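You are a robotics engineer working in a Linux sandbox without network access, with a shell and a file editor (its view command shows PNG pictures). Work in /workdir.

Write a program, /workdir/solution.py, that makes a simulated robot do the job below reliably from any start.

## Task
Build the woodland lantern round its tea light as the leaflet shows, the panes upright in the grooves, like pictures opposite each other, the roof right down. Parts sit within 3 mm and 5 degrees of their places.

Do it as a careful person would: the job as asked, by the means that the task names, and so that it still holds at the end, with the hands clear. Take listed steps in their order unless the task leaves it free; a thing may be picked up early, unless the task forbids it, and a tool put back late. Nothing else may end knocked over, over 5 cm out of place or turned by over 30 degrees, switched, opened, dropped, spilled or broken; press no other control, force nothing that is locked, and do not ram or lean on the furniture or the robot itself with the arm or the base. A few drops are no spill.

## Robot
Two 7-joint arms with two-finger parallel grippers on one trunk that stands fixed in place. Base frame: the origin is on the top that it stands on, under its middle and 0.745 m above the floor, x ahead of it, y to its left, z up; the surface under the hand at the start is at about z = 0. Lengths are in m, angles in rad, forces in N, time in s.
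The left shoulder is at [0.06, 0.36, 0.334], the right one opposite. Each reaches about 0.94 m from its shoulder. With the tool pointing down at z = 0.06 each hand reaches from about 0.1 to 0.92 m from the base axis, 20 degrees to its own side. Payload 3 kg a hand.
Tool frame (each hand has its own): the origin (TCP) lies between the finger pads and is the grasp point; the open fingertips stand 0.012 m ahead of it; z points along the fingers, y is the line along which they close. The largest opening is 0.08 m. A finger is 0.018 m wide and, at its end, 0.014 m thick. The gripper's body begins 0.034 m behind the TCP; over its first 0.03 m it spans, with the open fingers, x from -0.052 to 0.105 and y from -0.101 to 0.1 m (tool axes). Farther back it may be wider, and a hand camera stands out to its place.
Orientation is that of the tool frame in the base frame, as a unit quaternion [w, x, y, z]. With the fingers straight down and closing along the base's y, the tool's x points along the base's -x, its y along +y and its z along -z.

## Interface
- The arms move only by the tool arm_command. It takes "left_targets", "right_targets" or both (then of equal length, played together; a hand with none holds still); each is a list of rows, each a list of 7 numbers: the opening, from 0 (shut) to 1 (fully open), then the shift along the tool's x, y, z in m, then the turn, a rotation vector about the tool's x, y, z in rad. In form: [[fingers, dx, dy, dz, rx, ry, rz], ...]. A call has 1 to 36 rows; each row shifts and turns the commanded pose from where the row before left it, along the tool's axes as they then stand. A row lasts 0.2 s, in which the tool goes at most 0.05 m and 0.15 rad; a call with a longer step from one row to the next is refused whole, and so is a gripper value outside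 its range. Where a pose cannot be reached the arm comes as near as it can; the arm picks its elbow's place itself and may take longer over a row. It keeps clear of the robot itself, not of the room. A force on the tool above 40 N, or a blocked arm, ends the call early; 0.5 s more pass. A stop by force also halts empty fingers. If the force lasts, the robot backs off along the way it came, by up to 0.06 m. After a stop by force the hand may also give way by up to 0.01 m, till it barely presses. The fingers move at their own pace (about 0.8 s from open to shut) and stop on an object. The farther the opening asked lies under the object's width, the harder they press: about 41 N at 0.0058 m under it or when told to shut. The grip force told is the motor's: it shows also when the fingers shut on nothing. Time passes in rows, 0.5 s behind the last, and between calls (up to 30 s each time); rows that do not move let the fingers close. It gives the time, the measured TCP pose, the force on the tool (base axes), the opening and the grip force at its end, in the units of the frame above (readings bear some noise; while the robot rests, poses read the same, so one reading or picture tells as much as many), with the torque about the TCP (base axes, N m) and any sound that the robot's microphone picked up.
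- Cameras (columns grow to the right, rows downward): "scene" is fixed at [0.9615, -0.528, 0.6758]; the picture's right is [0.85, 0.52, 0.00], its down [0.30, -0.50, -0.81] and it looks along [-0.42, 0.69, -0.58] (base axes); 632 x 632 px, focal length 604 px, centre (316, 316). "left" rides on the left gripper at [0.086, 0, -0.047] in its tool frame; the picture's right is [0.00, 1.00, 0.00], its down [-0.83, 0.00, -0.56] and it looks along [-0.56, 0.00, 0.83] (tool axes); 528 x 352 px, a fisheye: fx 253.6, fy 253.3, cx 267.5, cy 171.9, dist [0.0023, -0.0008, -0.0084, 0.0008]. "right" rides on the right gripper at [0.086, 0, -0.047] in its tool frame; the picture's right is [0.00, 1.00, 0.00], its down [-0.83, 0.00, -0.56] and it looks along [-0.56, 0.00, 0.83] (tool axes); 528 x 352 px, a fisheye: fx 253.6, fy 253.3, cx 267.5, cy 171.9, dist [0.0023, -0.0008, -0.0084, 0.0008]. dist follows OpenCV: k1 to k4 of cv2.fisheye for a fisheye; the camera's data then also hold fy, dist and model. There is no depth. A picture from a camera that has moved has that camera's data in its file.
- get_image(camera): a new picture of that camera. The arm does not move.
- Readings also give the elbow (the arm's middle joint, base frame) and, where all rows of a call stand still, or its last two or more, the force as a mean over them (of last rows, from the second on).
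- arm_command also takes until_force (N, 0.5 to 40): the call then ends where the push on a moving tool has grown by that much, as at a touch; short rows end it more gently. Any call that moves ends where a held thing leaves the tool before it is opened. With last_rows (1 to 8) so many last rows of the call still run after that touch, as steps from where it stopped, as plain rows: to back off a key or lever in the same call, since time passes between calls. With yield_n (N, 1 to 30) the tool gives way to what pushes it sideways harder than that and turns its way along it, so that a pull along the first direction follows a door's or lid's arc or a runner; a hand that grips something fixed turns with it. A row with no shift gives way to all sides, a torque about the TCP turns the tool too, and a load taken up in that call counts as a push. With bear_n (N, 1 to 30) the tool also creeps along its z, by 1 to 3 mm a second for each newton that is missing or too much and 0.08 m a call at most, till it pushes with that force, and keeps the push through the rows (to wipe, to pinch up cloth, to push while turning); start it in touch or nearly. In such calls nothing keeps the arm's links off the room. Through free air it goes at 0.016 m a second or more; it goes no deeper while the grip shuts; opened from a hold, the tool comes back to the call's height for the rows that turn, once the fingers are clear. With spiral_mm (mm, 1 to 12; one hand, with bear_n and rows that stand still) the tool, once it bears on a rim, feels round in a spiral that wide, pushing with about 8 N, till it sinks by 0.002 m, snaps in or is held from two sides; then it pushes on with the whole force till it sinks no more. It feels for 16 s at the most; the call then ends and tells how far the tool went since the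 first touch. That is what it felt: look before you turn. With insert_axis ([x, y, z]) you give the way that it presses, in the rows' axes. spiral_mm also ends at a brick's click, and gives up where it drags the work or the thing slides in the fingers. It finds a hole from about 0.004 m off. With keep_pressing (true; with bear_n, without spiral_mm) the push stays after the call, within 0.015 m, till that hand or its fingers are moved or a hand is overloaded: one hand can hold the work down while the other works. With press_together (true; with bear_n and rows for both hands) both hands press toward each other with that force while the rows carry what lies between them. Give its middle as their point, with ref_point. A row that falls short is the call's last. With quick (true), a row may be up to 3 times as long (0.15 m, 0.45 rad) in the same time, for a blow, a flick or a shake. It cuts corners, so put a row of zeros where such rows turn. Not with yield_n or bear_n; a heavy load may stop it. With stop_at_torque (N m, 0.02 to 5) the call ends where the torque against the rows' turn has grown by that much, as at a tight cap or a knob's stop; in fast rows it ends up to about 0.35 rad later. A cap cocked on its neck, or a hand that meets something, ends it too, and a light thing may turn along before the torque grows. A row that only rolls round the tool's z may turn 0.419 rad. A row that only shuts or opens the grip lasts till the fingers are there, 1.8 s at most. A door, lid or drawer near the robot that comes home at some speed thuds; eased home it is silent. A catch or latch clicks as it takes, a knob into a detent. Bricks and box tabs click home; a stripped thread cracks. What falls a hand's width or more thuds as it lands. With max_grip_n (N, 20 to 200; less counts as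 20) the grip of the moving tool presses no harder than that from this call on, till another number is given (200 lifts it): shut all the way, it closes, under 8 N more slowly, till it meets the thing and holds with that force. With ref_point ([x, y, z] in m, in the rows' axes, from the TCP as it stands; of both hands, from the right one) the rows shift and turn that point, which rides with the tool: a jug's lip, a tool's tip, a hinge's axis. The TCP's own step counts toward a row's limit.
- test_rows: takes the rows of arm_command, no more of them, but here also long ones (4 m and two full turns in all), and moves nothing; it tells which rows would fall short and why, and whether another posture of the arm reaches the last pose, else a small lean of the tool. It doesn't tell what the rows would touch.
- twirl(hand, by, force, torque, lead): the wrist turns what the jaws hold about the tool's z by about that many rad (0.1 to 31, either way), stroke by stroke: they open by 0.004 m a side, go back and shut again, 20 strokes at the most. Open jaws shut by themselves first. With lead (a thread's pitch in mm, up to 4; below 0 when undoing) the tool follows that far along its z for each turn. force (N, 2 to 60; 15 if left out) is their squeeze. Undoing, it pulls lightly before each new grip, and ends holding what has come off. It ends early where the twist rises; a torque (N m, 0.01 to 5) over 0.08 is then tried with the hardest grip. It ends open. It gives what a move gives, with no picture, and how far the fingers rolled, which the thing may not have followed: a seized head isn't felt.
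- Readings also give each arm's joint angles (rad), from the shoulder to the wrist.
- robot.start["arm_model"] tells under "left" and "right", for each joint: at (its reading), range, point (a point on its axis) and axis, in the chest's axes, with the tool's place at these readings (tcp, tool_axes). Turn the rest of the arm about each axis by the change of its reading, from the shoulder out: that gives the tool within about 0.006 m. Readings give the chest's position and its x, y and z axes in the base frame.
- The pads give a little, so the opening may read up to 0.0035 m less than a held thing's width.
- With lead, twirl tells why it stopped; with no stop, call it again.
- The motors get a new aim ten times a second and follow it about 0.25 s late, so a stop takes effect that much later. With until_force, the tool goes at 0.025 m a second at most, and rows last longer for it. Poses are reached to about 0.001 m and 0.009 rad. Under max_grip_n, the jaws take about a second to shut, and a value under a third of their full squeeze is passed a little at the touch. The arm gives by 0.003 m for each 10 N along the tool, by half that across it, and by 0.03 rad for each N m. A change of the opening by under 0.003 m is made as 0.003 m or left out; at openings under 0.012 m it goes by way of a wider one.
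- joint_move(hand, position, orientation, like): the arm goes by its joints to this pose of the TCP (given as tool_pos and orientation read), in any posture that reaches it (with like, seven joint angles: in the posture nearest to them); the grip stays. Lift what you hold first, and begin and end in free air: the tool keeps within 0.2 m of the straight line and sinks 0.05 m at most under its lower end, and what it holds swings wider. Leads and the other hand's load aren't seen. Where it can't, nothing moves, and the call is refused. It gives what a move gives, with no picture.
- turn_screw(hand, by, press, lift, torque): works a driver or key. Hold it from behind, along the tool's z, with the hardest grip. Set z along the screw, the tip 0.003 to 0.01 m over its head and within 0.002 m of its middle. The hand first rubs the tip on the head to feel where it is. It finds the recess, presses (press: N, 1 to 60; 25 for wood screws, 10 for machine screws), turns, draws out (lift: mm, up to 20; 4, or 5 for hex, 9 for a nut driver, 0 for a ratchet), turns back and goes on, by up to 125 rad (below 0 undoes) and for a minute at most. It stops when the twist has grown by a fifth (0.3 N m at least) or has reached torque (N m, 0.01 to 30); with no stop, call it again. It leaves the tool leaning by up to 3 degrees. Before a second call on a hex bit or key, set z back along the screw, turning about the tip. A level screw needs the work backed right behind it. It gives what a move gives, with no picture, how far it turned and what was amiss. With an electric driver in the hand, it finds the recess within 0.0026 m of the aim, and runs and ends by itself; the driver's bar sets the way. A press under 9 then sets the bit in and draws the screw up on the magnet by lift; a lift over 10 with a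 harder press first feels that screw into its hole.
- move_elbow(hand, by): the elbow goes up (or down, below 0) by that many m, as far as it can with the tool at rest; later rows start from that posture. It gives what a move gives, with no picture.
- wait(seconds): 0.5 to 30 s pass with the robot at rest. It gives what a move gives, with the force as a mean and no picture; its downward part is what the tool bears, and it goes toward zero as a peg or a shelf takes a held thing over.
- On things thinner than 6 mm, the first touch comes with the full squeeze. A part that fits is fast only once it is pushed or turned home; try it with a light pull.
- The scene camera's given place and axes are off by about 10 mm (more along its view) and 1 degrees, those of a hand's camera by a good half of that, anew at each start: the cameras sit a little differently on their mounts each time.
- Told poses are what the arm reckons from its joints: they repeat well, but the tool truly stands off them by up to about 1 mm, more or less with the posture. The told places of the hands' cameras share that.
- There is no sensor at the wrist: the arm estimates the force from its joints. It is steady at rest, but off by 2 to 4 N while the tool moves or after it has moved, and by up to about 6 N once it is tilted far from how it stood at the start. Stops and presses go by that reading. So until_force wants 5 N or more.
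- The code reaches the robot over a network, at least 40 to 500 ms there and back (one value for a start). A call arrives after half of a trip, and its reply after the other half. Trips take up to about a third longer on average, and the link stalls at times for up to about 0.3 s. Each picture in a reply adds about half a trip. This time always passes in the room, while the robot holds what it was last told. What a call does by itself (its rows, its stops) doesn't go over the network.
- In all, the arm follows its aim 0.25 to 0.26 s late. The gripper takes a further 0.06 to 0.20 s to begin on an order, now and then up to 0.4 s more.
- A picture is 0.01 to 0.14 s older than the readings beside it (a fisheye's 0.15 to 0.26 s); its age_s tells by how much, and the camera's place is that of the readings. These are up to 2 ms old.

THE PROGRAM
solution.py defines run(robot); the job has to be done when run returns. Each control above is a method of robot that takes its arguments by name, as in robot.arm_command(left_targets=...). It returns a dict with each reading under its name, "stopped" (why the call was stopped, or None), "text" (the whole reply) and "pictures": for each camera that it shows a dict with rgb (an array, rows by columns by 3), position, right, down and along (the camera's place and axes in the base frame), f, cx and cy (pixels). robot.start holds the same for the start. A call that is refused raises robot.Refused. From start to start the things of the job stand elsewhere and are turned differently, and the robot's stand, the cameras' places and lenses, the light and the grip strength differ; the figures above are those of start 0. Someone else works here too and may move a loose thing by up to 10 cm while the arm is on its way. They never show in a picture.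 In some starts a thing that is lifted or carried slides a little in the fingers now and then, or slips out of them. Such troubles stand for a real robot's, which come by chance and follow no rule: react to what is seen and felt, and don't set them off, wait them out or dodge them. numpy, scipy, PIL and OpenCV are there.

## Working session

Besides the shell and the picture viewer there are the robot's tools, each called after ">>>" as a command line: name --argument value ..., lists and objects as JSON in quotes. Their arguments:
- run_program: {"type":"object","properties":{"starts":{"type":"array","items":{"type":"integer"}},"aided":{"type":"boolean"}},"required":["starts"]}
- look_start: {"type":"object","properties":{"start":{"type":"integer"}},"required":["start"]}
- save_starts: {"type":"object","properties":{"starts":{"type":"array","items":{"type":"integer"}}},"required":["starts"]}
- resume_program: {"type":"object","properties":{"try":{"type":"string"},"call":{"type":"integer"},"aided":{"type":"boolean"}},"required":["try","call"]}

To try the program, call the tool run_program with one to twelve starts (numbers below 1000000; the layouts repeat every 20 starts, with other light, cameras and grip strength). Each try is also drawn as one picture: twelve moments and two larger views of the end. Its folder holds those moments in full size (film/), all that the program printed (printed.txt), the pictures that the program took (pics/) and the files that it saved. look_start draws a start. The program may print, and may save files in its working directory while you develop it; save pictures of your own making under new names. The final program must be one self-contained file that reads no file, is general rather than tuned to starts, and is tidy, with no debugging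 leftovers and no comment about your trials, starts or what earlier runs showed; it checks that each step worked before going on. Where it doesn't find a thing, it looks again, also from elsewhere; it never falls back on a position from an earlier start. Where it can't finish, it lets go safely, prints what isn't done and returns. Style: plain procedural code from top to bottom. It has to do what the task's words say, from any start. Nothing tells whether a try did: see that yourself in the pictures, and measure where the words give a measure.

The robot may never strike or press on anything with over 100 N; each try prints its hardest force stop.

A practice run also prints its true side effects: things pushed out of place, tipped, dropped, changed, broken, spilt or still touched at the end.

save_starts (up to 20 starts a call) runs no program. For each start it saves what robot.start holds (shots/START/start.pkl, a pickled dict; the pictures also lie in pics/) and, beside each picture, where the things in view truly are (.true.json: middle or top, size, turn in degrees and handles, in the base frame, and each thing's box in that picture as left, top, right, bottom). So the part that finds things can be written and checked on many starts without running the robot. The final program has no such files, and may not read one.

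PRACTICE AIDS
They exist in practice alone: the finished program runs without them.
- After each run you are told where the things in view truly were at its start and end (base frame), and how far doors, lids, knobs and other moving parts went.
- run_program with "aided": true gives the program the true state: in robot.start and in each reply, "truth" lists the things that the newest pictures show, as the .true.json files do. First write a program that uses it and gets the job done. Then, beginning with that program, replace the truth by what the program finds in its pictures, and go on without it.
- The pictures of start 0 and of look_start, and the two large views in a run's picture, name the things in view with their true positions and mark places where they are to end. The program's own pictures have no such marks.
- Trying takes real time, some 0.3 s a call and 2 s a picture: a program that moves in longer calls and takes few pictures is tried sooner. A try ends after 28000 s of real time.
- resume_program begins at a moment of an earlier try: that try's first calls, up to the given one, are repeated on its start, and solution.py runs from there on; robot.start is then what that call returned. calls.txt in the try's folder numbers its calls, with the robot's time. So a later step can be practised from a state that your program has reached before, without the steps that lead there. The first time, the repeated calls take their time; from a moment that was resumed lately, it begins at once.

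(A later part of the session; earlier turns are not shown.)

View /workdir/runs/037_start138/film.png

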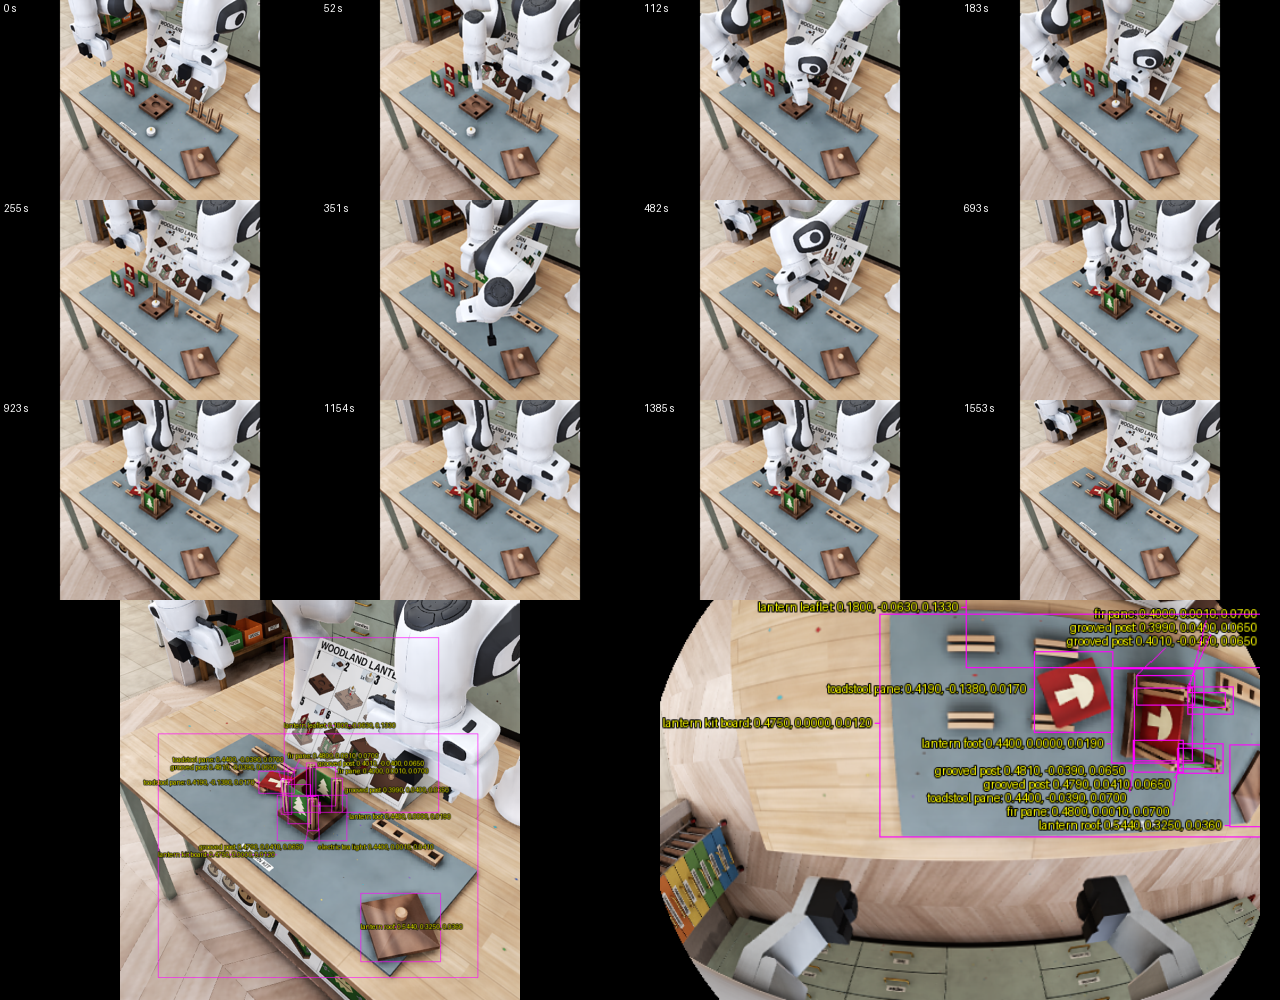

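```bash
cd /workdir && sed -n 480,980p solution.py
```

```text
def search_standing(views, name, parts, count=1, **region):
    """Looks over the board, where their colour shows, for upright parts of this name other than the known parts."""
    model = SHAPES[name]
    places = free_places(model, parts, **region)
    total, seen = np.zeros((2, len(places)))
    for view in views:
        uv = pixels(view, apply(inv(camera(view)), places[:, None] + model.core))
        total += (view.maps[model.colour][nearest_pixels(view, uv)] * in_picture(view, uv)).sum(axis=1)
        seen += in_picture(view, uv).sum(axis=1)
    poses = upright_poses(views, model, places[total > 0.35 * np.maximum(seen, len(model.core) * len(views) / 2)])
    found = []
    for _ in range(2 * count + 2):
        if not len(poses):
            break
        part = candidate(views, name, poses[0], parts + found, STANDING)
        poses = poses[norm(poses[:, :3, 3] - poses[0, :3, 3], axis=1) > 0.012]
        if part.share > 0.35 and all(norm(part.T[:3, 3] - other.T[:3, 3]) > 0.015 for other in found):
            found.append(part)
    return sorted(found, key=lambda part: -part.share)[:count]


def masked_view(view, name, parts):
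    """The view with only one map left: what looks like such a part and is none of the known ones."""
    colour, maps = SHAPES[name].colour, np.zeros_like(view.maps)
    maps[colour] = groove_map(view.image) if name == "post" else view.maps[colour]
    for part in parts:
        if SHAPES[part.name].colour == colour:
            uv = pixels(view, apply(inv(camera(view)) @ world(part), SHAPES[part.name].points))
            hull = cv2.convexHull(np.int32(uv))
            cv2.fillConvexPoly(maps[colour], hull, 0)
            cv2.polylines(maps[colour], [hull], True, 0, 4)
    return altered(view, maps=maps)


def guesses(views, model, taken, count=12000):
    """Poses of a part's middle at the free spots where its colour shows most: on a face, and any way round."""
    spots = np.mgrid[0.24:0.86:0.006, -0.56:0.6:0.006, BOARD:0.15:0.008].reshape(3, -1).T
    spots = spots[distance(spots, taken) > 0]
    total, seen = np.zeros((2, len(spots)))
    for view in views:
        uv = pixels(view, apply(inv(camera(view)), spots))
        total += view.maps[model.colour][nearest_pixels(view, uv)] * in_picture(view, uv)
        seen += in_picture(view, uv)
    places = RANDOM.choice(spots[np.argsort(-total / (seen + 1.5))[:1200]], count) + RANDOM.normal(0, 0.004, (count, 3))
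    faces = Rotation.create_group("O")[RANDOM.integers(24, size=count)]
    flat = many_poses(Rotation.from_euler("z", RANDOM.uniform(0, 2 * np.pi, (count, 1))) * faces, places)
    flat[::2, 2, 3] = BOARD - (flat[::2, 2, :3] @ (model.corners - model.middle).T).min(axis=1)
    return np.r_[flat, many_poses(Rotation.from_quat(RANDOM.normal(size=(count, 4))), places)]


def search_fallen(views, name, parts, pieces):
    """Looks for a part that may lie any way round: many guesses are each improved step by step."""
    model, masked = SHAPES[name], [masked_view(view, name, parts) for view in views]
    centred, kernel = shift(*-model.middle), 0.6 * (model.points[:20] - model.middle)
    taken = [planes(piece) + (0, 0, 0, 0.002) for piece in pieces] + [np.array([[0, 0, 1, 0]])]

    def rate(poses, span):
        inner = kernel @ poses[:, :3, :3].transpose(0, 2, 1) + poses[:, None, :3, 3]
        return scores(masked, model, poses @ centred, 100, span) - (distance(inner, taken).min(axis=1) < 0)

    def likeliest(poses):
        found = [candidate(views, name, T, parts, FALLEN) for T in poses]
        return max(found, key=lambda part: (matches(views, part, parts) - 0.3).sum())

    poses, coarse = guesses(masked, model, taken), np.clip(model.corners[:, 0].max() / 6, 0.004, 0.006)
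    for count, size, span in ((400, 1, coarse), (150, 0.5, 0.8 * coarse), (60, 0.25, 0.5 * coarse)):
        poses = poses[np.argsort(-rate(poses, span))]
        cells = np.round(np.c_[poses[:, :3, 3] / 0.008, abs(poses[:, :3, 2]) / 0.5])
        poses = poses[np.sort(np.unique(cells, axis=0, return_index=True)[1])[:count]]
        for _ in range(5):
            noise = RANDOM.normal(0, size, (10 * len(poses), 6)) * (RANDOM.random((10 * len(poses), 6)) < 0.5)
            noise[:len(poses)] = 0
            changes = many_poses(Rotation.from_rotvec(0.2 * noise[:, 3:]), 0.01 * noise[:, :3])
            tries = np.tile(poses, (10, 1, 1)) @ changes
            poses = tries[rate(tries, span).reshape(10, -1).argmax(axis=0) * len(poses) + np.arange(len(poses))]
    best = likeliest(poses @ centred).T
    return likeliest([T @ shift(z=z) for T in (best, upside_down(best, name)) for z in np.linspace(-0.04, 0.04, 21)])


# ---------------------------------------------------------------- hands

class Trouble(Exception):
    """A step did not work out."""


def tool_pose(position, yaw=0.0, pitch=0.0):
    """Fingers down, the camera looking along yaw; a pitch below 0 raises its look."""
    return shift(*position) @ turn(z=yaw) @ turn(y=np.pi + pitch)


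def raised(T, height):
    return shift(z=height) @ T


def backed(tool, length):
    return tool @ shift(z=-length)


def bearing(hand, tool):
    """A tool's pose as its place, its lean about x and y, and its yaw within the turn that the wrist allows."""
    lean = unit(np.cross((0, 0, -1), tool[:3, 2])) * np.arccos(np.clip(-tool[2, 2], -1, 1))
    yaw = heading(turn(*-lean) @ tool @ turn(y=np.pi))
    return np.r_[tool[:3, 3], lean[:2], (yaw + hand.side + np.pi) % (2 * np.pi) - np.pi - hand.side]


def awkwardness(hand, tool):
    """How far the hand is turned and leant from the way that suits it best."""
    *_, about_x, about_y, yaw = bearing(hand, tool)
    return abs(yaw + hand.side * 0.6) + 5 * (about_x ** 2 + about_y ** 2)


def partner(cell, hand):
    return cell.right if hand is cell.left else cell.left


def read(cell, reply):
    for hand in (cell.left, cell.right):
        w, x, y, z = reply[hand.name + "_orientation"]
        hand.T = shift(*reply[hand.name + "_tool_pos"]) @ turn(*Rotation.from_quat([x, y, z, w]).as_rotvec())
        hand.width = reply[hand.name + "_opening"]
        hand.force = np.array(reply[hand.name + "_ft_force"])


def between(A, B, share):
    T = A @ turn(*offset(A, B)[3:] * share)
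    T[:3, 3] += (B[:3, 3] - A[:3, 3]) * share
    return T


def move(cell, hand, goals, opening=None, pace=0.04, **options):
    """Takes the tool through the goals in straight lines; tells why it stopped early, if it did.

    Rows build on the commanded pose, so hand.aim keeps track of that.
    """
    if opening is not None:
        hand.opening = opening
    path = [hand.aim]
    for goal in goals:
        start, way = path[-1], offset(path[-1], goal)
        count = int(max(1, np.ceil(norm(way[:3]) / pace), np.ceil(norm(way[3:]) / 0.12)))
        path += [between(start, goal, (k + 1) / count) for k in range(count)]
    for first in range(0, len(path) - 1, 36):
        legs = list(zip(path[first:first + 36], path[first + 1:]))
        rows = [[hand.opening / 0.08, *offset(A, B).tolist()] for A, B in legs]
        reply = cell.robot.arm_command(**{hand.name + "_targets": rows}, **options)
        read(cell, reply)
        hand.aim = legs[-1][1]
        if reply["stopped"]:
            passed = [between(A, B, share) for A, B in legs for share in np.linspace(0, 1, 41)]
            hand.aim = min(passed, key=lambda T: norm(offset(T, hand.T) * (1, 1, 1, 0.1, 0.1, 0.1)))
            return reply["stopped"]
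    return None


def move_freely(cell, hand, goals, opening=None, pace=0.04):
    """A move that ends in free air, where the tool stands as commanded: a clear difference is an error in hand.aim."""
    stopped = move(cell, hand, goals, opening, pace)
    error = hand.T[:3, 3] - hand.aim[:3, 3]
    if stopped or norm(offset(hand.aim, hand.T)[3:]) > 0.025:
        hand.aim = hand.T
    elif norm(error) > 0.0012:
        hand.aim = shift(*error) @ hand.aim
    if stopped or norm(error) > 0.02:
        raise Trouble(stopped or "the arm fell short")


def lower(cell, hand, depth, force):
    """Lowers the tool by depth at most, ending where it bears on something with that force."""
    rise = max(5, force - max(0, hand.force[2]))
    return move(cell, hand, [raised(hand.aim, -depth)], pace=0.004, until_force=rise)


def load(cell, hand):
    """The part that the hand holds, or None."""
    return next((part for part in cell.parts if part.on is hand), None)


@cache
def hand_bulk(opening):
    return bulk(gripper_pieces(opening) + CAMERA_AND_WRIST)


def loaded_bulk(opening, part):
    return bulk(gripper_pieces(opening) + CAMERA_AND_WRIST + (placed(part.T, part.name) if part else []))


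def obstacles(cell, apart_from=None):
    """The pieces of all that is on the board."""
    parts = [part for part in cell.parts if part is not apart_from]
    return cell.holders + [piece for part in parts for piece in placed(world(part), part.name)]


def surroundings(cell, apart_from, floor=BOARD):
    """All that a hand has to keep clear of, as one bulk."""
    around = bulk([cell.middle + LEAFLET] + obstacles(cell, apart_from))
    around.solids.append(np.array([[0, 0, 1, -floor]]))
    return around


def travel(cell, hand, goal, opening=None):
    """Goes to the goal over whatever stands in the way, with room for a carried part to slide."""
    part = load(cell, hand)
    body, around = loaded_bulk(max(hand.width, opening or 0), part), surroundings(cell, part)
    start, end = bearing(hand, hand.aim), bearing(hand, goal)
    count = 2 + int(max(norm(end[:3] - start[:3]) / 0.03, norm(end[3:] - start[3:]) / 0.11))
    path = [shift(x, y) @ turn(about_x, about_y) @ tool_pose((0, 0, 0), yaw)
            for x, y, _, about_x, about_y, yaw in np.linspace(start, end, count)]
    profiles = []
    for order in (1, -1):
        height, heights = 0, []
        for T, least in zip(path[::order], np.linspace(start[2], end[2], count)[::order]):
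            height = max(height, least)
            while height < 0.35 and gap(body, raised(T, height), around) < 0.025:
                height += 0.005
            heights.append(height)
        profiles.append(heights[::order])
    heights = maximum_filter1d(np.min(profiles, axis=0), 3)
    move_freely(cell, hand, [raised(T, height) for T, height in zip(path, heights)] + [goal], opening)


def stand_by(cell, hand, goal):
    """Takes the open hand to the goal, unless it is there."""
    if norm(offset(hand.aim, goal)) > 0.02:
        travel(cell, hand, goal, 0.08)


# ---------------------------------------------------------------- looking round

KIT = {"roof": 1, "tea light": 1, "fir pane": 2, "toadstool pane": 2, "post": 4}

# the room behind the foot that is left to the leaflet
LEAFLET = box((-0.36, -0.135), (-0.35, 0.3), (-0.03,)) + box((-0.28,), (-0.35, 0.3), (0.26,))


def white_balance(rgb, otherwise):
    """Gains that give the blue-grey kit board its usual colour."""
    r, g, b = cv2.blur(rgb[:220], (5, 5)).astype(float).transpose(2, 0, 1)
    board = (b > 1.03 * r) & (g > r) & (g > 70)
    if board.sum() < 8000:
        return otherwise
    return np.array([135, 149, 158]) / np.median(rgb[:220][board], axis=0)


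def look(cell, hand):
    picture = cell.robot.get_image(camera=hand.name)["pictures"][hand.name]
    hand.gain = white_balance(picture["rgb"], hand.gain)
    grippers = [(h.T, [planes(piece) for piece in gripper_pieces(h.width)], 0.002) for h in (cell.left, cell.right)]
    return make_view(picture, hand.T, hand.mount, hand.gain, grippers)


def resting_pose(cell, hand):
    return tool_pose((0.48, cell.middle[1] + hand.side * 0.28, 0.31), 0, 0.2)


def watching_pose(cell, hand):
    return tool_pose(cell.foot.T[:3, 3] + (0.13, hand.side * 0.17, 0.17), -hand.side * 2.22, -0.55)


def rest(cell, hand):
    """Takes the open hand to its resting place, and the arm, whose elbow wanders, back to its first posture."""
    goal = resting_pose(cell, hand)
    stand_by(cell, hand, goal)
    x, y, z, w = Rotation.from_matrix(goal[:3, :3]).as_quat().tolist()
    with suppress(cell.robot.Refused):
        read(cell, cell.robot.joint_move(hand=hand.name, position=goal[:3, 3].tolist(), orientation=[w, x, y, z],
                                         like=hand.posture))
        hand.aim = goal
    move_freely(cell, hand, [goal], 0.08)


def survey_poses(cell, hand, nudge=(0, 0, 0)):
    """Where a hand sees its half of the board from: aslant, from above, from behind and from its resting place."""
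    spot = cell.middle + np.add(nudge, (0, 0.2, 0.2)) * (1, hand.side, 1)
    return [watching_pose(cell, hand), tool_pose(spot, -hand.side * QUARTER, 0.5),
            tool_pose(spot + (-0.03, 0, 0.02), 0, 0.2), resting_pose(cell, hand)]


def tour(cell, hand, goals):
    views = []
    for goal in goals:
        travel(cell, hand, goal)
        views.append(look(cell, hand))
    return views


def sight_foot(view, **region):
    """Finds the foot in one picture of a camera whose place, most of all along its view, is not yet known."""
    found = []
    for depth in (0, 0.012, -0.012, 0.024, -0.024):
        view.T = view.told @ MOUNT @ shift(z=depth) @ inv(MOUNT)
        for foot in search_standing([view], "foot", [], **region):
            foot.seen_from = view.T
            found.append(foot)
        if any(foot.share > 0.78 for foot in found):
            break
    return max(found, key=lambda foot: foot.share, default=None)


def nearest_side(T, wanted):
    """Of the four poses in which a square part looks the same, the one turned most like the wanted one."""
    return min((T @ side for side in SIDES), key=lambda T: norm(offset(T, wanted)[3:]))


def find_foot(cell):
    """Finds the foot roughly, with cameras that are not yet calibrated; the leaflet stands behind it."""
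    cell.left.mount.T = cell.right.mount.T = MOUNT
    for nudge in ((0, 0, 0), (-0.05, 0, 0.04), (0.08, 0, 0)):
        for hand in (cell.left, cell.right):
            move_freely(cell, hand, [shift(*nudge) @ resting_pose(cell, hand)])
        feet = [sight_foot(look(cell, hand)) for hand in (cell.left, cell.right)]
        feet = [foot for foot in feet if foot and foot.share > 0.72]
        if feet:
            cell.foot = max(feet, key=lambda foot: foot.share)
            cell.foot.T = level(nearest_side(cell.foot.T, np.eye(4)))
            cell.parts, cell.middle = [cell.foot], cell.foot.T[:3, 3]
            return
    raise Trouble("the foot was not found")


def calibrate(cell, hand):
    """Finds where the camera really sits on the hand, from views of the foot all round."""
    foot = cell.foot
    centre = foot.T[:3, 3]
    around = [tool_pose(centre + (0, 0, 0.16), hand.side * 0.7), tool_pose(centre + (0.02, 0, 0.15)),
              tool_pose(centre + (0, 0, 0.16), -hand.side * QUARTER)]
    views = tour(cell, hand, around + survey_poses(cell, hand))
    good = []
    for view in views:
        seen = sight_foot(view, near=centre, radius=0.045)
        view.T = view.told
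        if seen and seen.share > 0.6:
            view.T = foot.T @ inv(nearest_side(seen.T, foot.T)) @ seen.seen_from
            fit([view], [foot], [], [(view, view.T, spread(15, 15, 15, 15, 15, 15))])
            good.append(view)
    free = [(foot, level(foot.T), spread(20, 20, 0.4, 1, 1, 50)), (hand.mount, MOUNT, spread(8, 8, 15, 10, 10, 10))]
    if len(good) >= 5:
        fit(good, [foot], [], free + [(view, view.told, ARM_SPREAD) for view in good], (3, 3, 2, 1.5))
    if len(good) < 5 or any(norm(offset(view.told, view.T)[:3]) > 0.003 for view in good):
        raise Trouble("the views of the foot do not agree")
    return views[3:]


def missing(cell, name):
    return KIT[name] - sum(part.name == name for part in cell.parts)


def built(cell, name):
    return [part for part in cell.parts if part.name == name and part.on is cell.foot]


def unbuilt(cell, name):
    return [part for part in cell.parts if part.name == name and part.on is None]


def forget(cell, part):
    cell.parts = [other for other in cell.parts if other is not part]


def take_stock(cell, views, sure):
    """Looks for the parts that are not known: upright ones first, if they show as well as sure, then fallen ones."""
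    for name in KIT:
        if missing(cell, name):
            upright = search_standing(views, name, cell.parts, missing(cell, name))
            cell.parts += [part for part in upright if part.share > sure]
    for name in KIT:
        for _ in range(missing(cell, name)):
            part = search_fallen(views, name, cell.parts, [cell.middle + LEAFLET] + obstacles(cell))
            if part.share > 0.45:
                cell.parts.append(part)


def holders(parts):
    """The rack and the stands, as blocks round the feet of the posts and panes that stand in them."""
    sizes = {"post": (0.016, 0.022), "fir pane": (0.01, 0.028), "toadstool pane": (0.01, 0.028)}
    return [part.T[:3, 3] + box((-x, x), (-y, y), (0, 0.014))
            for part in parts if part.name in sizes for x, y in [sizes[part.name]]]


def first_survey(cell):
    """Finds the foot, calibrates both cameras on it and finds the other parts."""
    find_foot(cell)
    stand_by(cell, cell.right, resting_pose(cell, cell.right))
    take_stock(cell, calibrate(cell, cell.left) + calibrate(cell, cell.right), 0)
    cell.holders = holders(cell.parts)
    cell.calibrated = True


def still_there(cell, views, part):
    """Whether a part shows about where it was, or is too hidden to tell; a loose one's pose is brought up to date."""
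    others = [other for other in cell.parts if other is not part]
    seen = candidate(views, part.name, world(part), others, FALLEN if part.on else part.loose)
    matched = matches(nearest_views(views, middle(seen)), seen, others)
    if part.on is None:
        part.T = seen.T
    return len(matched) < 60 or matched.mean() > 0.45


def refind_foot(cell, views):
    """Searches round its old place for a foot that has been moved, with all that is built on it."""
    foot, old = cell.foot, cell.foot.T
    places = free_places(SHAPES["foot"], unbuilt(cell, "roof"), old[:2, 3], 0.12)
    foot.T = nearest_side(upright_poses(views, SHAPES["foot"], places)[0], old)
    if not still_there(cell, views, foot):
        foot.T = old
        raise Trouble("the foot was not found")


def survey(cell, nudge):
    """Looks over the board again, forgets what is no longer in its place, and searches for it."""
    foot, views = cell.foot, []
    for hand in (cell.left, cell.right):
        views += tour(cell, hand, survey_poses(cell, hand, nudge))
        rest(cell, hand)
    if not still_there(cell, views, foot):
        refind_foot(cell, views)
    gone = [part for part in cell.parts if part is not foot and not still_there(cell, views, part)]
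    for part in gone:
        forget(cell, part)
    take_stock(cell, views, 0.75)
    for part in gone:       # a part that was built in stays so, unless it has turned up elsewhere
        twin = next((other for other in cell.parts if norm(middle(other) - middle(part)) < 0.008), None)
        if part.on is foot and (twin or missing(cell, part.name)):
            forget(cell, twin)
            cell.parts.append(part)


# ---------------------------------------------------------------- taking hold

FINGERTIP = 0.012


def grip(point, angle, width, opening, squeeze=200, feel=0.0, about=0.0, roll=0.0):
    """A way to hold a part: the tool's pose in the part's frame, and what the jaws read there.

    The jaws open as wide as opening on the way in and out, and go up to feel deeper if nothing is in their way.
    """
    return Record(T=turn(z=about) @ shift(*point) @ turn(y=angle) @ turn(z=roll),
                  width=width, opening=opening, squeeze=squeeze, feel=feel)


# A part is set in with its first grip, from above; the others are for picking it up when it has fallen.
PANE_GRIPS = ([grip((0, 0, 0.066), np.pi, 0.003, 0.018)]
              + [grip((x, 0, z), angle, 0.003, 0.018) for x in (0, -0.024, 0.024)
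                 for z, angle in ((0.014, 0), (-0.005, 0), (0.087, np.pi))]
              + [grip((x, 0, z), QUARTER, 0.003, 0.018, roll=roll)
                 for x in (-0.022, -0.041) for z in (0.012, 0.03, 0.05, 0.07) for roll in (0, np.pi)]
              + [grip((-0.011, 0, z), QUARTER + lean, 0.072, 0.08, 20, 0.005, QUARTER, roll)
                 for z in np.arange(0.012, 0.075, 0.01) for lean in (-0.5, -0.25, 0, 0.25, 0.5) for roll in (0, np.pi)])
POST_GRIPS = ([grip((0, 0, 0.084), np.pi, 0.016, 0.028)]
              + [grip((-0.008, 0, z), QUARTER + lean, 0.016, 0.028, feel=0.005)
                 for z in (0.015, 0.03, 0.045) for lean in (-0.6, -0.3, 0, 0.3)])
ROOF_GRIPS = ([grip((0, 0, 0.047), np.pi, 0.021, 0.044)]
              + [grip((x, 0.0535, -0.008), lean, 0.009, 0.024, feel=0.004, roll=roll)
                 for x in (-0.025, 0, 0.025) for lean in (-0.6, -0.3, 0, 0.3, 0.6) for roll in (0, np.pi)])
TEA_LIGHT_GRIPS = [grip((0, 0, 0.021), np.pi, 0.0365, 0.05, 20),
                   grip((-0.007, 0, 0.005), QUARTER - 0.48, 0.0365, 0.054, 20)]
GRIPS = {"tea light": TEA_LIGHT_GRIPS, "post": POST_GRIPS, "roof": ROOF_GRIPS,
         "fir pane": PANE_GRIPS, "toadstool pane": PANE_GRIPS}
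TURNS = {"tea light": 24, "post": 4, "roof": 4, "fir pane": 2, "toadstool pane": 2}


def ways_round(part, T):
    """The poses in which the part looks as it does at T, the same way up."""
    return [T @ turn(z=2 * np.pi * k / TURNS[part.name]) for k in range(TURNS[part.name])]


def from_above(tool):
    """Whether the tool points down well enough, with its camera clear of the board."""
    return tool[2, 2] < -0.6 and apply(tool, CAMERA_AND_WRIST[0])[:, 2].min() > BOARD + 0.008


def room_for_two(part, way):
    """The gap that a hand with this grip leaves to another hand that takes the part by its top."""
    top = GRIPS[part.name][0]
    giving, taking = hand_bulk(way.opening), hand_bulk(top.opening)
    return max(gap(taking, T @ top.T, giving) for T in ways_round(part, inv(way.T)))


def choose_grip(cell, hand, part):
    """The grip that leaves the hand most room and suits it best, or None if there is no room at all."""
    lowest = apply(part.T, SHAPES[part.name].corners)[:, 2].min()
    around = surroundings(cell, part, min(lowest, BOARD) - 0.005)
    poses = ways_round(part, part.T)
    if part.name == "post":
        poses += ways_round(part, upside_down(part.T, part.name))
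    options = []
    for way in GRIPS[part.name]:
        first = way is GRIPS[part.name][0]
        for T in (T for T in poses if from_above(T @ way.T)):
            tool, opened, shut = T @ way.T, hand_bulk(way.opening), hand_bulk(way.width)
            way_in = min(gap(opened, backed(tool, length), around) for length in (0, 0.025, 0.05))
            room = min(way_in, gap(shut, tool, around))
            if room > -0.002:
                detour = 0 if first else 3 if room_for_two(part, way) > 0.003 else 7
                failures = sum(norm(tool[:3, 3] - place) < 0.01 for place in cell.tried)
                merit = min(room, 0.008) / 0.002 - awkwardness(hand, tool) / (1 if first else 2) - detour - 4 * failures
                options.append((merit, T, way))
    if not options:
        return None
```

```bash
cd /workdir && sed -n 980,1460p solution.py
```

```text
        return None
    _, part.T, way = max(options, key=lambda option: option[0])
    return way


def check_hold(hand, part):
    if hand.width < part.grip.width - 0.0025:
        raise Trouble("it slipped from the fingers")


def take(cell, hand, part, way):
    """From a little way off: looks closely, goes in and shuts the jaws on the part."""
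    view = look(cell, hand)
    fit([view], [part], cell.parts, [(part, part.T, part.loose)], (6, 4, 3, 2, 1.5))
    if support([view], part, cell.parts) < 0.4:
        raise Trouble("it is not where it was seen")
    grasp = world(part) @ way.T
    move(cell, hand, [backed(grasp, 0.035)])
    if move(cell, hand, [backed(grasp, way.feel / 2)], until_force=10):
        raise Trouble("the fingers met something on their way")
    if way.feel:
        move(cell, hand, [backed(grasp, -way.feel)], pace=0.001, until_force=5)
    move(cell, hand, [hand.aim], 0, max_grip_n=way.squeeze)
    if abs(hand.width - way.width) > 0.002:
        raise Trouble("the grip missed it")
    x, _, z = offset(hand.T, grasp)[:3]
    part.T, part.on, part.grip = shift(x, 0, z) @ inv(way.T), hand, way


def pick(cell, hand, part, way):
    """Takes a part and lifts it; the place of a grip that fails stays on the list of those tried."""
    cell.tried.append((part.T @ way.T)[:3, 3])
    travel(cell, hand, backed(part.T @ way.T, 0.05), way.opening)
    take(cell, hand, part, way)
    cell.tried.pop()
    part.source = hand.aim
    move(cell, hand, [backed(hand.aim, 0.02)], pace=0.01)
    check_hold(hand, part)


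def let_go(cell, hand, width, length):
    move(cell, hand, [hand.aim], min(0.08, width + 0.014))
    move_freely(cell, hand, [backed(hand.aim, length)], pace=0.02)


def between_pads(part):
    """The held part's pose with only the slide and swivel that the flat pads allow."""
    x, _, z, _, swivel, _ = offset(np.eye(4), part.T @ part.grip.T)
    return shift(x, 0, z) @ turn(y=swivel) @ inv(part.grip.T)


def follow_slide(cell, views, part, loose):
    """Tries whether the pictures fit clearly better if the part has slid or swivelled between the fingers."""
    swivels = [turn(y=angle) @ inv(part.grip.T) for angle in np.arange(-0.6, 0.61, 0.025)]
    slides = [shift(x, 0, z) for x in np.arange(-0.012, 0.013, 0.002) for z in np.arange(-0.012, 0.034, 0.002)]
    poses = (np.array(slides)[:, None] @ np.array(swivels)).reshape(-1, 4, 4)
    fit(views, [part], cell.parts, [(part, between_pads(part), loose)], (5, 4, 3, 2))
    tracked, before = part.T, matches(views, part, cell.parts)
    part.T = inv(part.on.T) @ best_poses(views, SHAPES[part.name], part.on.T @ poses)[0]
    fit(views, [part], cell.parts, [(part, between_pads(part), loose)], (4, 3, 2))
    after = matches(views, part, cell.parts)
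    gain = after.sum() - (~after).sum() - before.sum() + (~before).sum()
    if gain < 20 or after.mean() < 0.55:
        part.T = tracked


# ---------------------------------------------------------------- fallen parts

def open_place(cell, hand, part):
    """The tool's pose for setting its load down at the front of the board, with most room round the hand."""
    body, around = loaded_bulk(part.grip.opening, part), surroundings(cell, part, -1)
    centred = shift(*-middle(part)) @ hand.T
    centred = raised(centred, -apply(centred, body.points)[:, 2].min())
    tools = [shift(*cell.middle + (0.13, hand.side * y, 0)) @ turn(z=k * np.pi / 4) @ centred
             for y in (0, 0.1, 0.2, 0.3) for k in range(8)]
    return max(tools, key=lambda tool: min(*(gap(body, tool @ side, around) for side in SIDES[::2]), 0.04) / 0.01
               - awkwardness(hand, tool))


def hand_over(cell, giver, part):
    """Passes a part that had fallen to the other hand, which takes it by its top."""
    part.source = open_place(cell, giver, part)
    if room_for_two(part, part.grip) < 0.003:
        raise Trouble("it has to be set down in the open and gripped anew")
    taker, way = partner(cell, giver), GRIPS[part.name][0]
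    giving, taking = hand_bulk(part.grip.opening), hand_bulk(way.opening)
    spot = cell.foot.T[:3, 3] + (0.12, 0, 0.19)
    across = unit(part.grip.T[:3, 2] - way.T[:3, 2])
    facing = turn(*Rotation.align_vectors([(0, -giver.side, 0)], [across])[0].as_rotvec())
    options = []
    for roll in np.arange(24) * np.pi / 12:
        tool = shift(*spot) @ turn(y=roll) @ facing @ shift(*-SHAPES[part.name].middle) @ inv(part.T)
        for T in ways_round(part, part.T):
            room = gap(taking, T @ way.T, giving)
            merit = min(room, 0.012) / 0.001 - awkwardness(giver, tool) - awkwardness(taker, tool @ T @ way.T)
            options.append((merit, tool, T))
    _, tool, T = max(options, key=lambda option: option[0])
    part.T, part.grip = T, altered(part.grip, T=inv(T) @ part.T @ part.grip.T)
    rest(cell, taker)
    travel(cell, giver, tool)
    travel(cell, taker, backed(world(part) @ way.T, 0.13), way.opening)
    move_freely(cell, taker, [backed(world(part) @ way.T, 0.07)])
    check_hold(giver, part)
    views = [look(cell, giver), look(cell, taker)]
    follow_slide(cell, views, part, FALLEN)
    if gap(taking, part.T @ way.T, giving) < 0.002:
        raise Trouble("there is no room for the other hand on it")
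    move_freely(cell, taker, [backed(world(part) @ way.T, 0.05)])
    take(cell, taker, part, way)
    let_go(cell, giver, giver.width, 0.06)
    rest(cell, giver)
    part.source = tool_pose((*spot[:2], BOARD + way.T[2, 3]))
    return taker


def put_back(cell, hand, part):
    """Sets a held part down where it came from."""
    slide = (part.T @ part.grip.T)[2, 3]
    travel(cell, hand, raised(part.source, 0.02 + slide))
    lower(cell, hand, 0.023, 8)


def overlap(points, pieces):
    """The area, in square millimetres, that the shadow of some points shares with the shadows of the pieces."""
    own, *others = (cv2.convexHull(np.float32(each)[:, :2] * 1000) for each in [points] + pieces)
    return sum(cv2.intersectConvexConvex(own, other)[0] for other in others)


def ways_out(cell, part):
    """Points on a lying part and straight ways to draw it by them to more room on the board, the best first.

    The part trails behind the point, so only a lane of its width has to be free.
    """
    half, centre = SHAPES[part.name].corners.max(axis=0) * (1, 1, 0.5), middle(part)
    pieces, solids = obstacles(cell, part), surroundings(cell, part, -1).solids
    lane = np.array(rings([(0.8 * half[0], 0)], 8))

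    def roominess(point):
        return min(distance((*point[:2], 0.11), solids), 0.12) + min(distance((*point[:2], 0.015), solids), 0.06) / 2

    options = []
    for x, z in np.ndindex(3, 3):
        lever = part.T[:3, :3] @ (np.maximum(half - 0.018, 0) * (x - 1, 0, z - 1))
        start = centre + lever
        for k, length in product(range(16), (0.03, 0.06, 0.1, 0.15, 0.2)):
            way = length * turn(z=k * np.pi / 8)[:3, 0] + (0, 0, BOARD + half[1] - start[2])
            gain = roominess(start + way - norm(lever) * unit(lever + way)) - roominess(centre) - 0.1 * length
            on_board = (abs(start + way - cell.middle - (0.035, 0, 0))[:2] < (0.14, 0.34)).all()
            if gain > 0 and on_board and way[:2] @ lever[:2] >= 0:
                if overlap(start + np.r_[lane, lane + way], pieces) < overlap(start + lane, pieces) + 20:
                    options.append((gain, tuple(start + (0, 0, half[1])), way))
    return [option[1:] for option in sorted(options, key=lambda option: -option[0])]


def touching_poses(hand, point):
    """The poses in which the edge of the shut fingertips rests on a point, those that suit the hand first."""
    tools = [tool_pose(point, k * np.pi / 8, pitch) @ shift(0.009 * np.sign(pitch), 0, -FINGERTIP)
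             for k in range(16) for pitch in (-0.2, 0, 0.25, 0.5)]
    return sorted(tools, key=lambda tool: awkwardness(hand, tool))


def plan_drag(cell, hand, part):
    """A pose in which the fingertips touch a lying part and a way along which the hand can draw it, or None."""
    corners = apply(part.T, SHAPES[part.name].corners)
    if corners[:, 2].max() > 0.07:
        return None
    # a holder that the part lies on is not in its way
    cell = altered(cell, holders=[piece for piece in cell.holders if not overlap(corners, [piece])])
    around, tools = surroundings(cell, part, -0.02), {}

    def passes(tool, way):
        return all(gap(hand_bulk(0), shift(*way * share) @ tool, around) > 0.004 for share in np.linspace(1, 0, 7))

    for touch, way in ways_out(cell, part):
        if touch not in tools:
            tools[touch] = [tool for tool in touching_poses(hand, touch) if passes(tool, np.array([0, 0, 0.03]))]
        for tool in tools[touch]:
            if passes(tool, way):
                return tool, way
    return None


def drag(cell, hand, part, tool, way):
    """Sets the fingertips on a part and draws it slowly along, for as long as they stay on it."""
    travel(cell, hand, raised(tool, 0.03), 0)
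    move(cell, hand, [raised(tool, 0.012)])
    lower(cell, hand, 0.025, 6)
    move(cell, hand, 8 * [hand.aim], bear_n=6)
    legs = round(norm(way) / 0.025)
    for _ in range(legs):
        stopped = move(cell, hand, [shift(*way / legs) @ hand.aim], pace=0.003, bear_n=6)
        if stopped or apply(hand.T, hand_bulk(0).points)[:, 2].min() < BOARD + SHAPES[part.name].corners[:, 1].max():
            break
    hand.aim = hand.T


def hand_for(cell, point):
    return cell.left if point[1] > cell.foot.T[1, 3] else cell.right


def movable(cell, part):
    """Upright parts that may be moved for a fallen part's sake, each with the tool's pose for setting it down.

    A built post can go back to where it came from, and a toadstool pane into the stand that a fir pane has left.
    """
    if part.name == "post":
        return [(post, post.source) for post in built(cell, "post")]
    panes = [pane for pane in unbuilt(cell, "toadstool pane") if pane.loose is STANDING]
    return [(pane, other.source) for pane in panes for other in built(cell, part.name)
            if all(norm((each.T - other.source)[:2, 3]) > 0.02 for each in panes)]


def in_the_way(cell, hand, part):
    """The nearest movable part and its new place, if the hand could get at the fallen part without those."""
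    moves, solids = movable(cell, part), bulk(placed(part.T, part.name)).solids
    bare = altered(cell, parts=[other for other in cell.parts if all(other is not each for each, _ in moves)])
    if moves and (choose_grip(bare, hand, part) or plan_drag(bare, hand, part)):
        return min(moves, key=lambda each: distance(apply(world(each[0]), (0, 0, 0.03)), solids))
    return None


def move_aside(cell, part, place):
    """Picks up an upright part, which is set down at its new place when the hands are cleared."""
    hand = hand_for(cell, place[:3, 3])
    cell.current, part.T, part.on, part.loose = part, world(part), None, STANDING
    way = choose_grip(cell, hand, part)
    if way:
        pick(cell, hand, part, way)
        part.source = place


def make_room(cell, hand, part):
    """Draws a fallen part into the open, or else moves what is in the way; tells whether it could."""
    plan = plan_drag(cell, hand, part)
    obstacle = None if plan else in_the_way(cell, hand, part)
    if not plan and not obstacle:
        return False
    rest(cell, cell.left)
    rest(cell, cell.right)
    if plan:
        drag(cell, hand, part, *plan)
    else:
        move_aside(cell, *obstacle)
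    return True


# ---------------------------------------------------------------- building

# top: height of the face to press on; straddle: the jaws' opening for that;
# lead: how far above its seat it meets the lantern; slack: how near its line it has to be there;
# past: how far beyond its seat the hand may push it
PANE = Record(top=0.082, straddle=0, lead=0.086, slack=0.0006, past=0.002)
FITTING = {"tea light": Record(top=0.019, straddle=0.018, lead=0.007, slack=0.0006, past=0),
           "post": Record(top=0.1, straddle=0, lead=0.014, slack=0.0006, past=0.002),
           "roof": Record(top=0.054, straddle=0, lead=0.007, slack=0.001, past=0.002),
           "fir pane": PANE, "toadstool pane": PANE}

# one attempt after another at setting a part in: the force allowed, and how far beside its line it is aimed
ATTEMPTS = [(8, (0, 0)), (8, (-0.0006, 0)), (8, (0, 0)), (12, (0.0006, 0)), (12, (0, -0.0006)), (16, (0, 0.0006)),
            (20, (0, 0))]

# the leaflet's steps, with each part's seat in the foot's frame
STEPS = ([("tea light", shift(z=0.013))]
         + [("post", shift(x, y, 0.006)) for x in (-0.04, 0.04) for y in (-0.04, 0.04)]
         + [("fir pane", shift(x, 0, 0.02) @ turn(z=QUARTER)) for x in (-0.04, 0.04)]
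         + [("toadstool pane", shift(0, y, 0.02)) for y in (-0.04, 0.04)]
         + [("roof", shift(z=0.099))])


def gauge(cell, hand, part):
    """Measures the foot, its posts and the part with both cameras; tells how well the part shows.

    All is told in the working arm's reckoning, so the other hand's view may shift a little.
    """
    foot, watcher = cell.foot, partner(cell, hand)
    views = [look(cell, hand), look(cell, watcher)]
    side = views[1]
    posts = [post for post in built(cell, "post") if post is not part]
    free = [(foot, level(foot.T), spread(3, 3, 0.7, 2, 2, 20)), (side, side.told, spread(1.5, 1.5, 1.5, 3, 3, 3))]
    free += [(post, post.seat, spread(0.4, 0.4, 0.2, 3, 3, 20)) for post in posts]
    fit(views, [foot] + posts, cell.parts, free, (5, 4, 3))
    if support(views, foot, cell.parts) < 0.5:
        raise Trouble("the foot is not where it was")
    if part.on is hand:
        follow_slide(cell, views, part, HELD)
        free.append((part, between_pads(part), HELD))
    else:
        free.append((part, part.seat, spread(0.4, 0.4, 0.4, 8, 8, 15)))
    fit(views, [foot, part] + posts, cell.parts, free, (2, 1.5, 1.5))
    return np.mean([support([view], part, cell.parts) for view in views])


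def gauge_held(cell, hand, part):
    check_hold(hand, part)
    if gauge(cell, hand, part) < 0.45:
        raise Trouble("it is not seen in the hand")


def mouth(cell, part):
    """Where the part has to be when it meets the lantern; panes and roof go by the posts' tops."""
    T = raised(level(cell.foot.T) @ part.seat, FITTING[part.name].lead + cell.foot.T[2, 3] - BOARD)
    tops = [apply(inv(T) @ world(post), (0, 0, 0.1)) for post in built(cell, "post") if part.seat[2, 3] > 0.015]
    tops = np.array([top[:2] for top in tops if norm(top[:2]) < 0.07])
    if len(tops):
        square = np.round(tops / 0.04) * 0.04
        twist = (square[:, 0] * tops[:, 1] - square[:, 1] * tops[:, 0]).sum() / (square ** 2).sum()
        T = T @ shift(*tops.mean(axis=0)) @ turn(z=twist)
    return T


def entry(cell, part, aside=(0, 0)):
    """How far the part's lower corners are off their line, and how far the last of them is in."""
    corners = SHAPES[part.name].corners
    corners = corners[corners[:, 2] == 0]
    errors = apply(inv(shift(*aside) @ mouth(cell, part)) @ world(part), corners) - corners
    sideways = abs(errors.mean(axis=0))[:2] if part.name == "tea light" else abs(errors[:, :2]).max(axis=0)
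    if part.name.endswith("pane"):
        sideways[0] /= 2        # its cut corners guide it along its width
    return sideways.max(), -errors[:, 2].max()


def line_up(cell, hand, part, aside):
    """Brings the part just over its mouth, looking and correcting till it is on its line.

    The arm sticks in tiny moves, so each correction comes down anew from above.
    """
    for correction in range(5):
        goal = shift(*aside, 0.004) @ mouth(cell, part) @ inv(part.T)
        if correction:
            goal = goal @ inv(hand.T) @ hand.aim
        move(cell, hand, [raised(goal, 0.008), raised(goal, 0.008), goal], until_force=8)
        gauge_held(cell, hand, part)
        if entry(cell, part, aside)[0] < FITTING[part.name].slack:
            return


def height_over_seat(cell, part):
    return offset(cell.foot.T @ part.seat, world(part))[2]


def enter(cell, hand, part):
    """Tries the first few millimetres, and tells whether the part really went in."""
    lower(cell, hand, height_over_seat(cell, part) - FITTING[part.name].lead + 0.007, 8)
    gauge_held(cell, hand, part)
    sideways, depth = entry(cell, part)
    return depth > 0.003 and sideways < 0.003


def set_in(cell, hand, part, seat):
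    """Lowers the held part into its seat; if it catches on the way, it is drawn out and lined up anew."""
    part.seat = min(ways_round(part, seat), key=lambda T: awkwardness(hand, cell.foot.T @ T @ part.grip.T))
    travel(cell, hand, raised(mouth(cell, part), 0.028) @ inv(part.T))
    for force, aside in ATTEMPTS:
        gauge_held(cell, hand, part)
        line_up(cell, hand, part, aside)
        if enter(cell, hand, part):
            lower(cell, hand, height_over_seat(cell, part) + FITTING[part.name].past, force)
            if height_over_seat(cell, part) < 0.003:
                break
        out = FITTING[part.name].lead + 0.012 - height_over_seat(cell, part)
        move(cell, hand, [raised(hand.aim, out)], pace=0.006)
    else:
        raise Trouble("it does not go in")
    part.T, part.on = part.seat, cell.foot
    let_go(cell, hand, part.grip.width, 0.04)


def press_home(cell, hand, part):
    """Presses on the part with the fingertips; where they come to rest shows whether it is right down."""
    how = FITTING[part.name]
    touch = cell.foot.T @ part.seat @ shift(z=how.top + FINGERTIP) @ turn(y=np.pi)
    move(cell, hand, [hand.aim], how.straddle)
    move(cell, hand, [raised(touch, 0.022)])
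    for force in (7, 14, 20):
        met = lower(cell, hand, hand.aim[2, 3] - touch[2, 3] + 0.007, force) or hand.force[2] > 6
        proud = hand.T[2, 3] - touch[2, 3]
        if proud < 0.0015:
            break
    move_freely(cell, hand, [raised(touch, 0.04)], pace=0.02)
    if not met or not -0.003 < proud < 0.002:
        raise Trouble("it is not right down")


def check_seated(cell, hand, part):
    """Looks at the part from across the lantern."""
    aside = -1.25 * part.seat[:3, 3] if part.name.endswith("pane") else part.seat[:3, 3]
    goal = hand.aim.copy()
    goal[:2, 3] = apply(cell.foot.T, aside)[:2]
    travel(cell, hand, raised(goal, 0.01), 0.06)
    if gauge(cell, hand, part) < 0.35:
        raise Trouble("it is not seen in its place")


def fetch(cell, name):
    """Picks up a part of this name, a fallen one first or else the nearest; tells which hand holds it in the end."""
    def place(part):
        return middle(part)[:2] - cell.foot.T[:2, 3]

    spare = unbuilt(cell, name)
    for part in sorted(spare, key=lambda part: (part.loose is STANDING, norm(place(part)))):
        hand = hand_for(cell, middle(part))
        cell.current, other, way = part, partner(cell, hand), choose_grip(cell, hand, part)
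        if way:
            apart = part.loose is STANDING and abs(place(part)[1]) > 0.1
            stand_by(cell, other, watching_pose(cell, other) if apart else resting_pose(cell, other))
            pick(cell, hand, part, way)
            return hand if way is GRIPS[name][0] else hand_over(cell, hand, part)
        if make_room(cell, hand, part):
            break
    raise Trouble("there is no room to grip it" if spare else "it was not found")


def build_in(cell, name, seat):
    """One step of the leaflet, from fetching the part to checking that it is home."""
    cell.current = None
    hand = fetch(cell, name)
    part, watcher = load(cell, hand), partner(cell, hand)
    stand_by(cell, watcher, watching_pose(cell, watcher))
    set_in(cell, hand, part, seat)
    press_home(cell, hand, part)
    check_seated(cell, hand, part)


def clear_hands(cell):
    """Sets down what is still held, opens both hands and draws them back; the part in work counts as lost."""
    for hand in sorted((cell.left, cell.right), key=lambda hand: load(cell, hand) is not None):
        part = load(cell, hand)
        if part and hand.width > part.grip.width - 0.0025:
            with suppress(Trouble):
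                put_back(cell, hand, part)
        forget(cell, part)
        with suppress(Trouble):     # the other arm may still be in the way
            let_go(cell, hand, hand.width, 0.03)
            stand_by(cell, hand, resting_pose(cell, hand))
    rest(cell, cell.left)
    rest(cell, cell.right)
    forget(cell, cell.current)


def steps_left(cell):
    filled = [part.seat[:3, 3] for part in cell.parts if part.on is cell.foot]
    return [(name, seat) for name, seat in STEPS if all(norm(seat[:3, 3] - place) > 0.001 for place in filled)]


def build(cell):
    """Works through the leaflet; after a setback it looks round again, each time from somewhere else."""
    for nudge in 4 * [(0, 0, 0), (0, 0, 0), (0.1, -0.04, 0.01), (0, -0.12, 0.04)]:
        try:
            if cell.calibrated:
                clear_hands(cell)
                survey(cell, nudge)
            else:
                first_survey(cell)
            while steps_left(cell):
                build_in(cell, *steps_left(cell)[0])
            for hand in (cell.left, cell.right):
                stand_by(cell, hand, resting_pose(cell, hand))
            return
        except Trouble as trouble:
            print(f"Setback with the {cell.current.name if cell.current else 'kit'}: {trouble}.")
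            setback = trouble
    raise setback


def run(robot):
    left, right = (Record(name=name, side=side, on=None, opening=0.08, gain=np.ones(3), mount=Record(T=MOUNT, on=None),
                          posture=list(robot.start[name + "_joint angles"]))
                   for name, side in (("left", 1), ("right", -1)))
    cell = Record(robot=robot, left=left, right=right, middle=np.array([0.5, 0, BOARD]),
                  foot=None, parts=[], holders=[], tried=[], current=None, calibrated=False)
    read(cell, robot.start)
    left.aim, right.aim = left.T, right.T
    try:
        build(cell)
        print("The lantern is built.")
    except (Trouble, robot.Refused) as trouble:
        print(f"Stopped: {trouble}. Not built in: {', '.join(name for name, _ in steps_left(cell)) or 'nothing'}.")
        if cell.calibrated:
            with suppress(Trouble, robot.Refused):
                clear_hands(cell)
```

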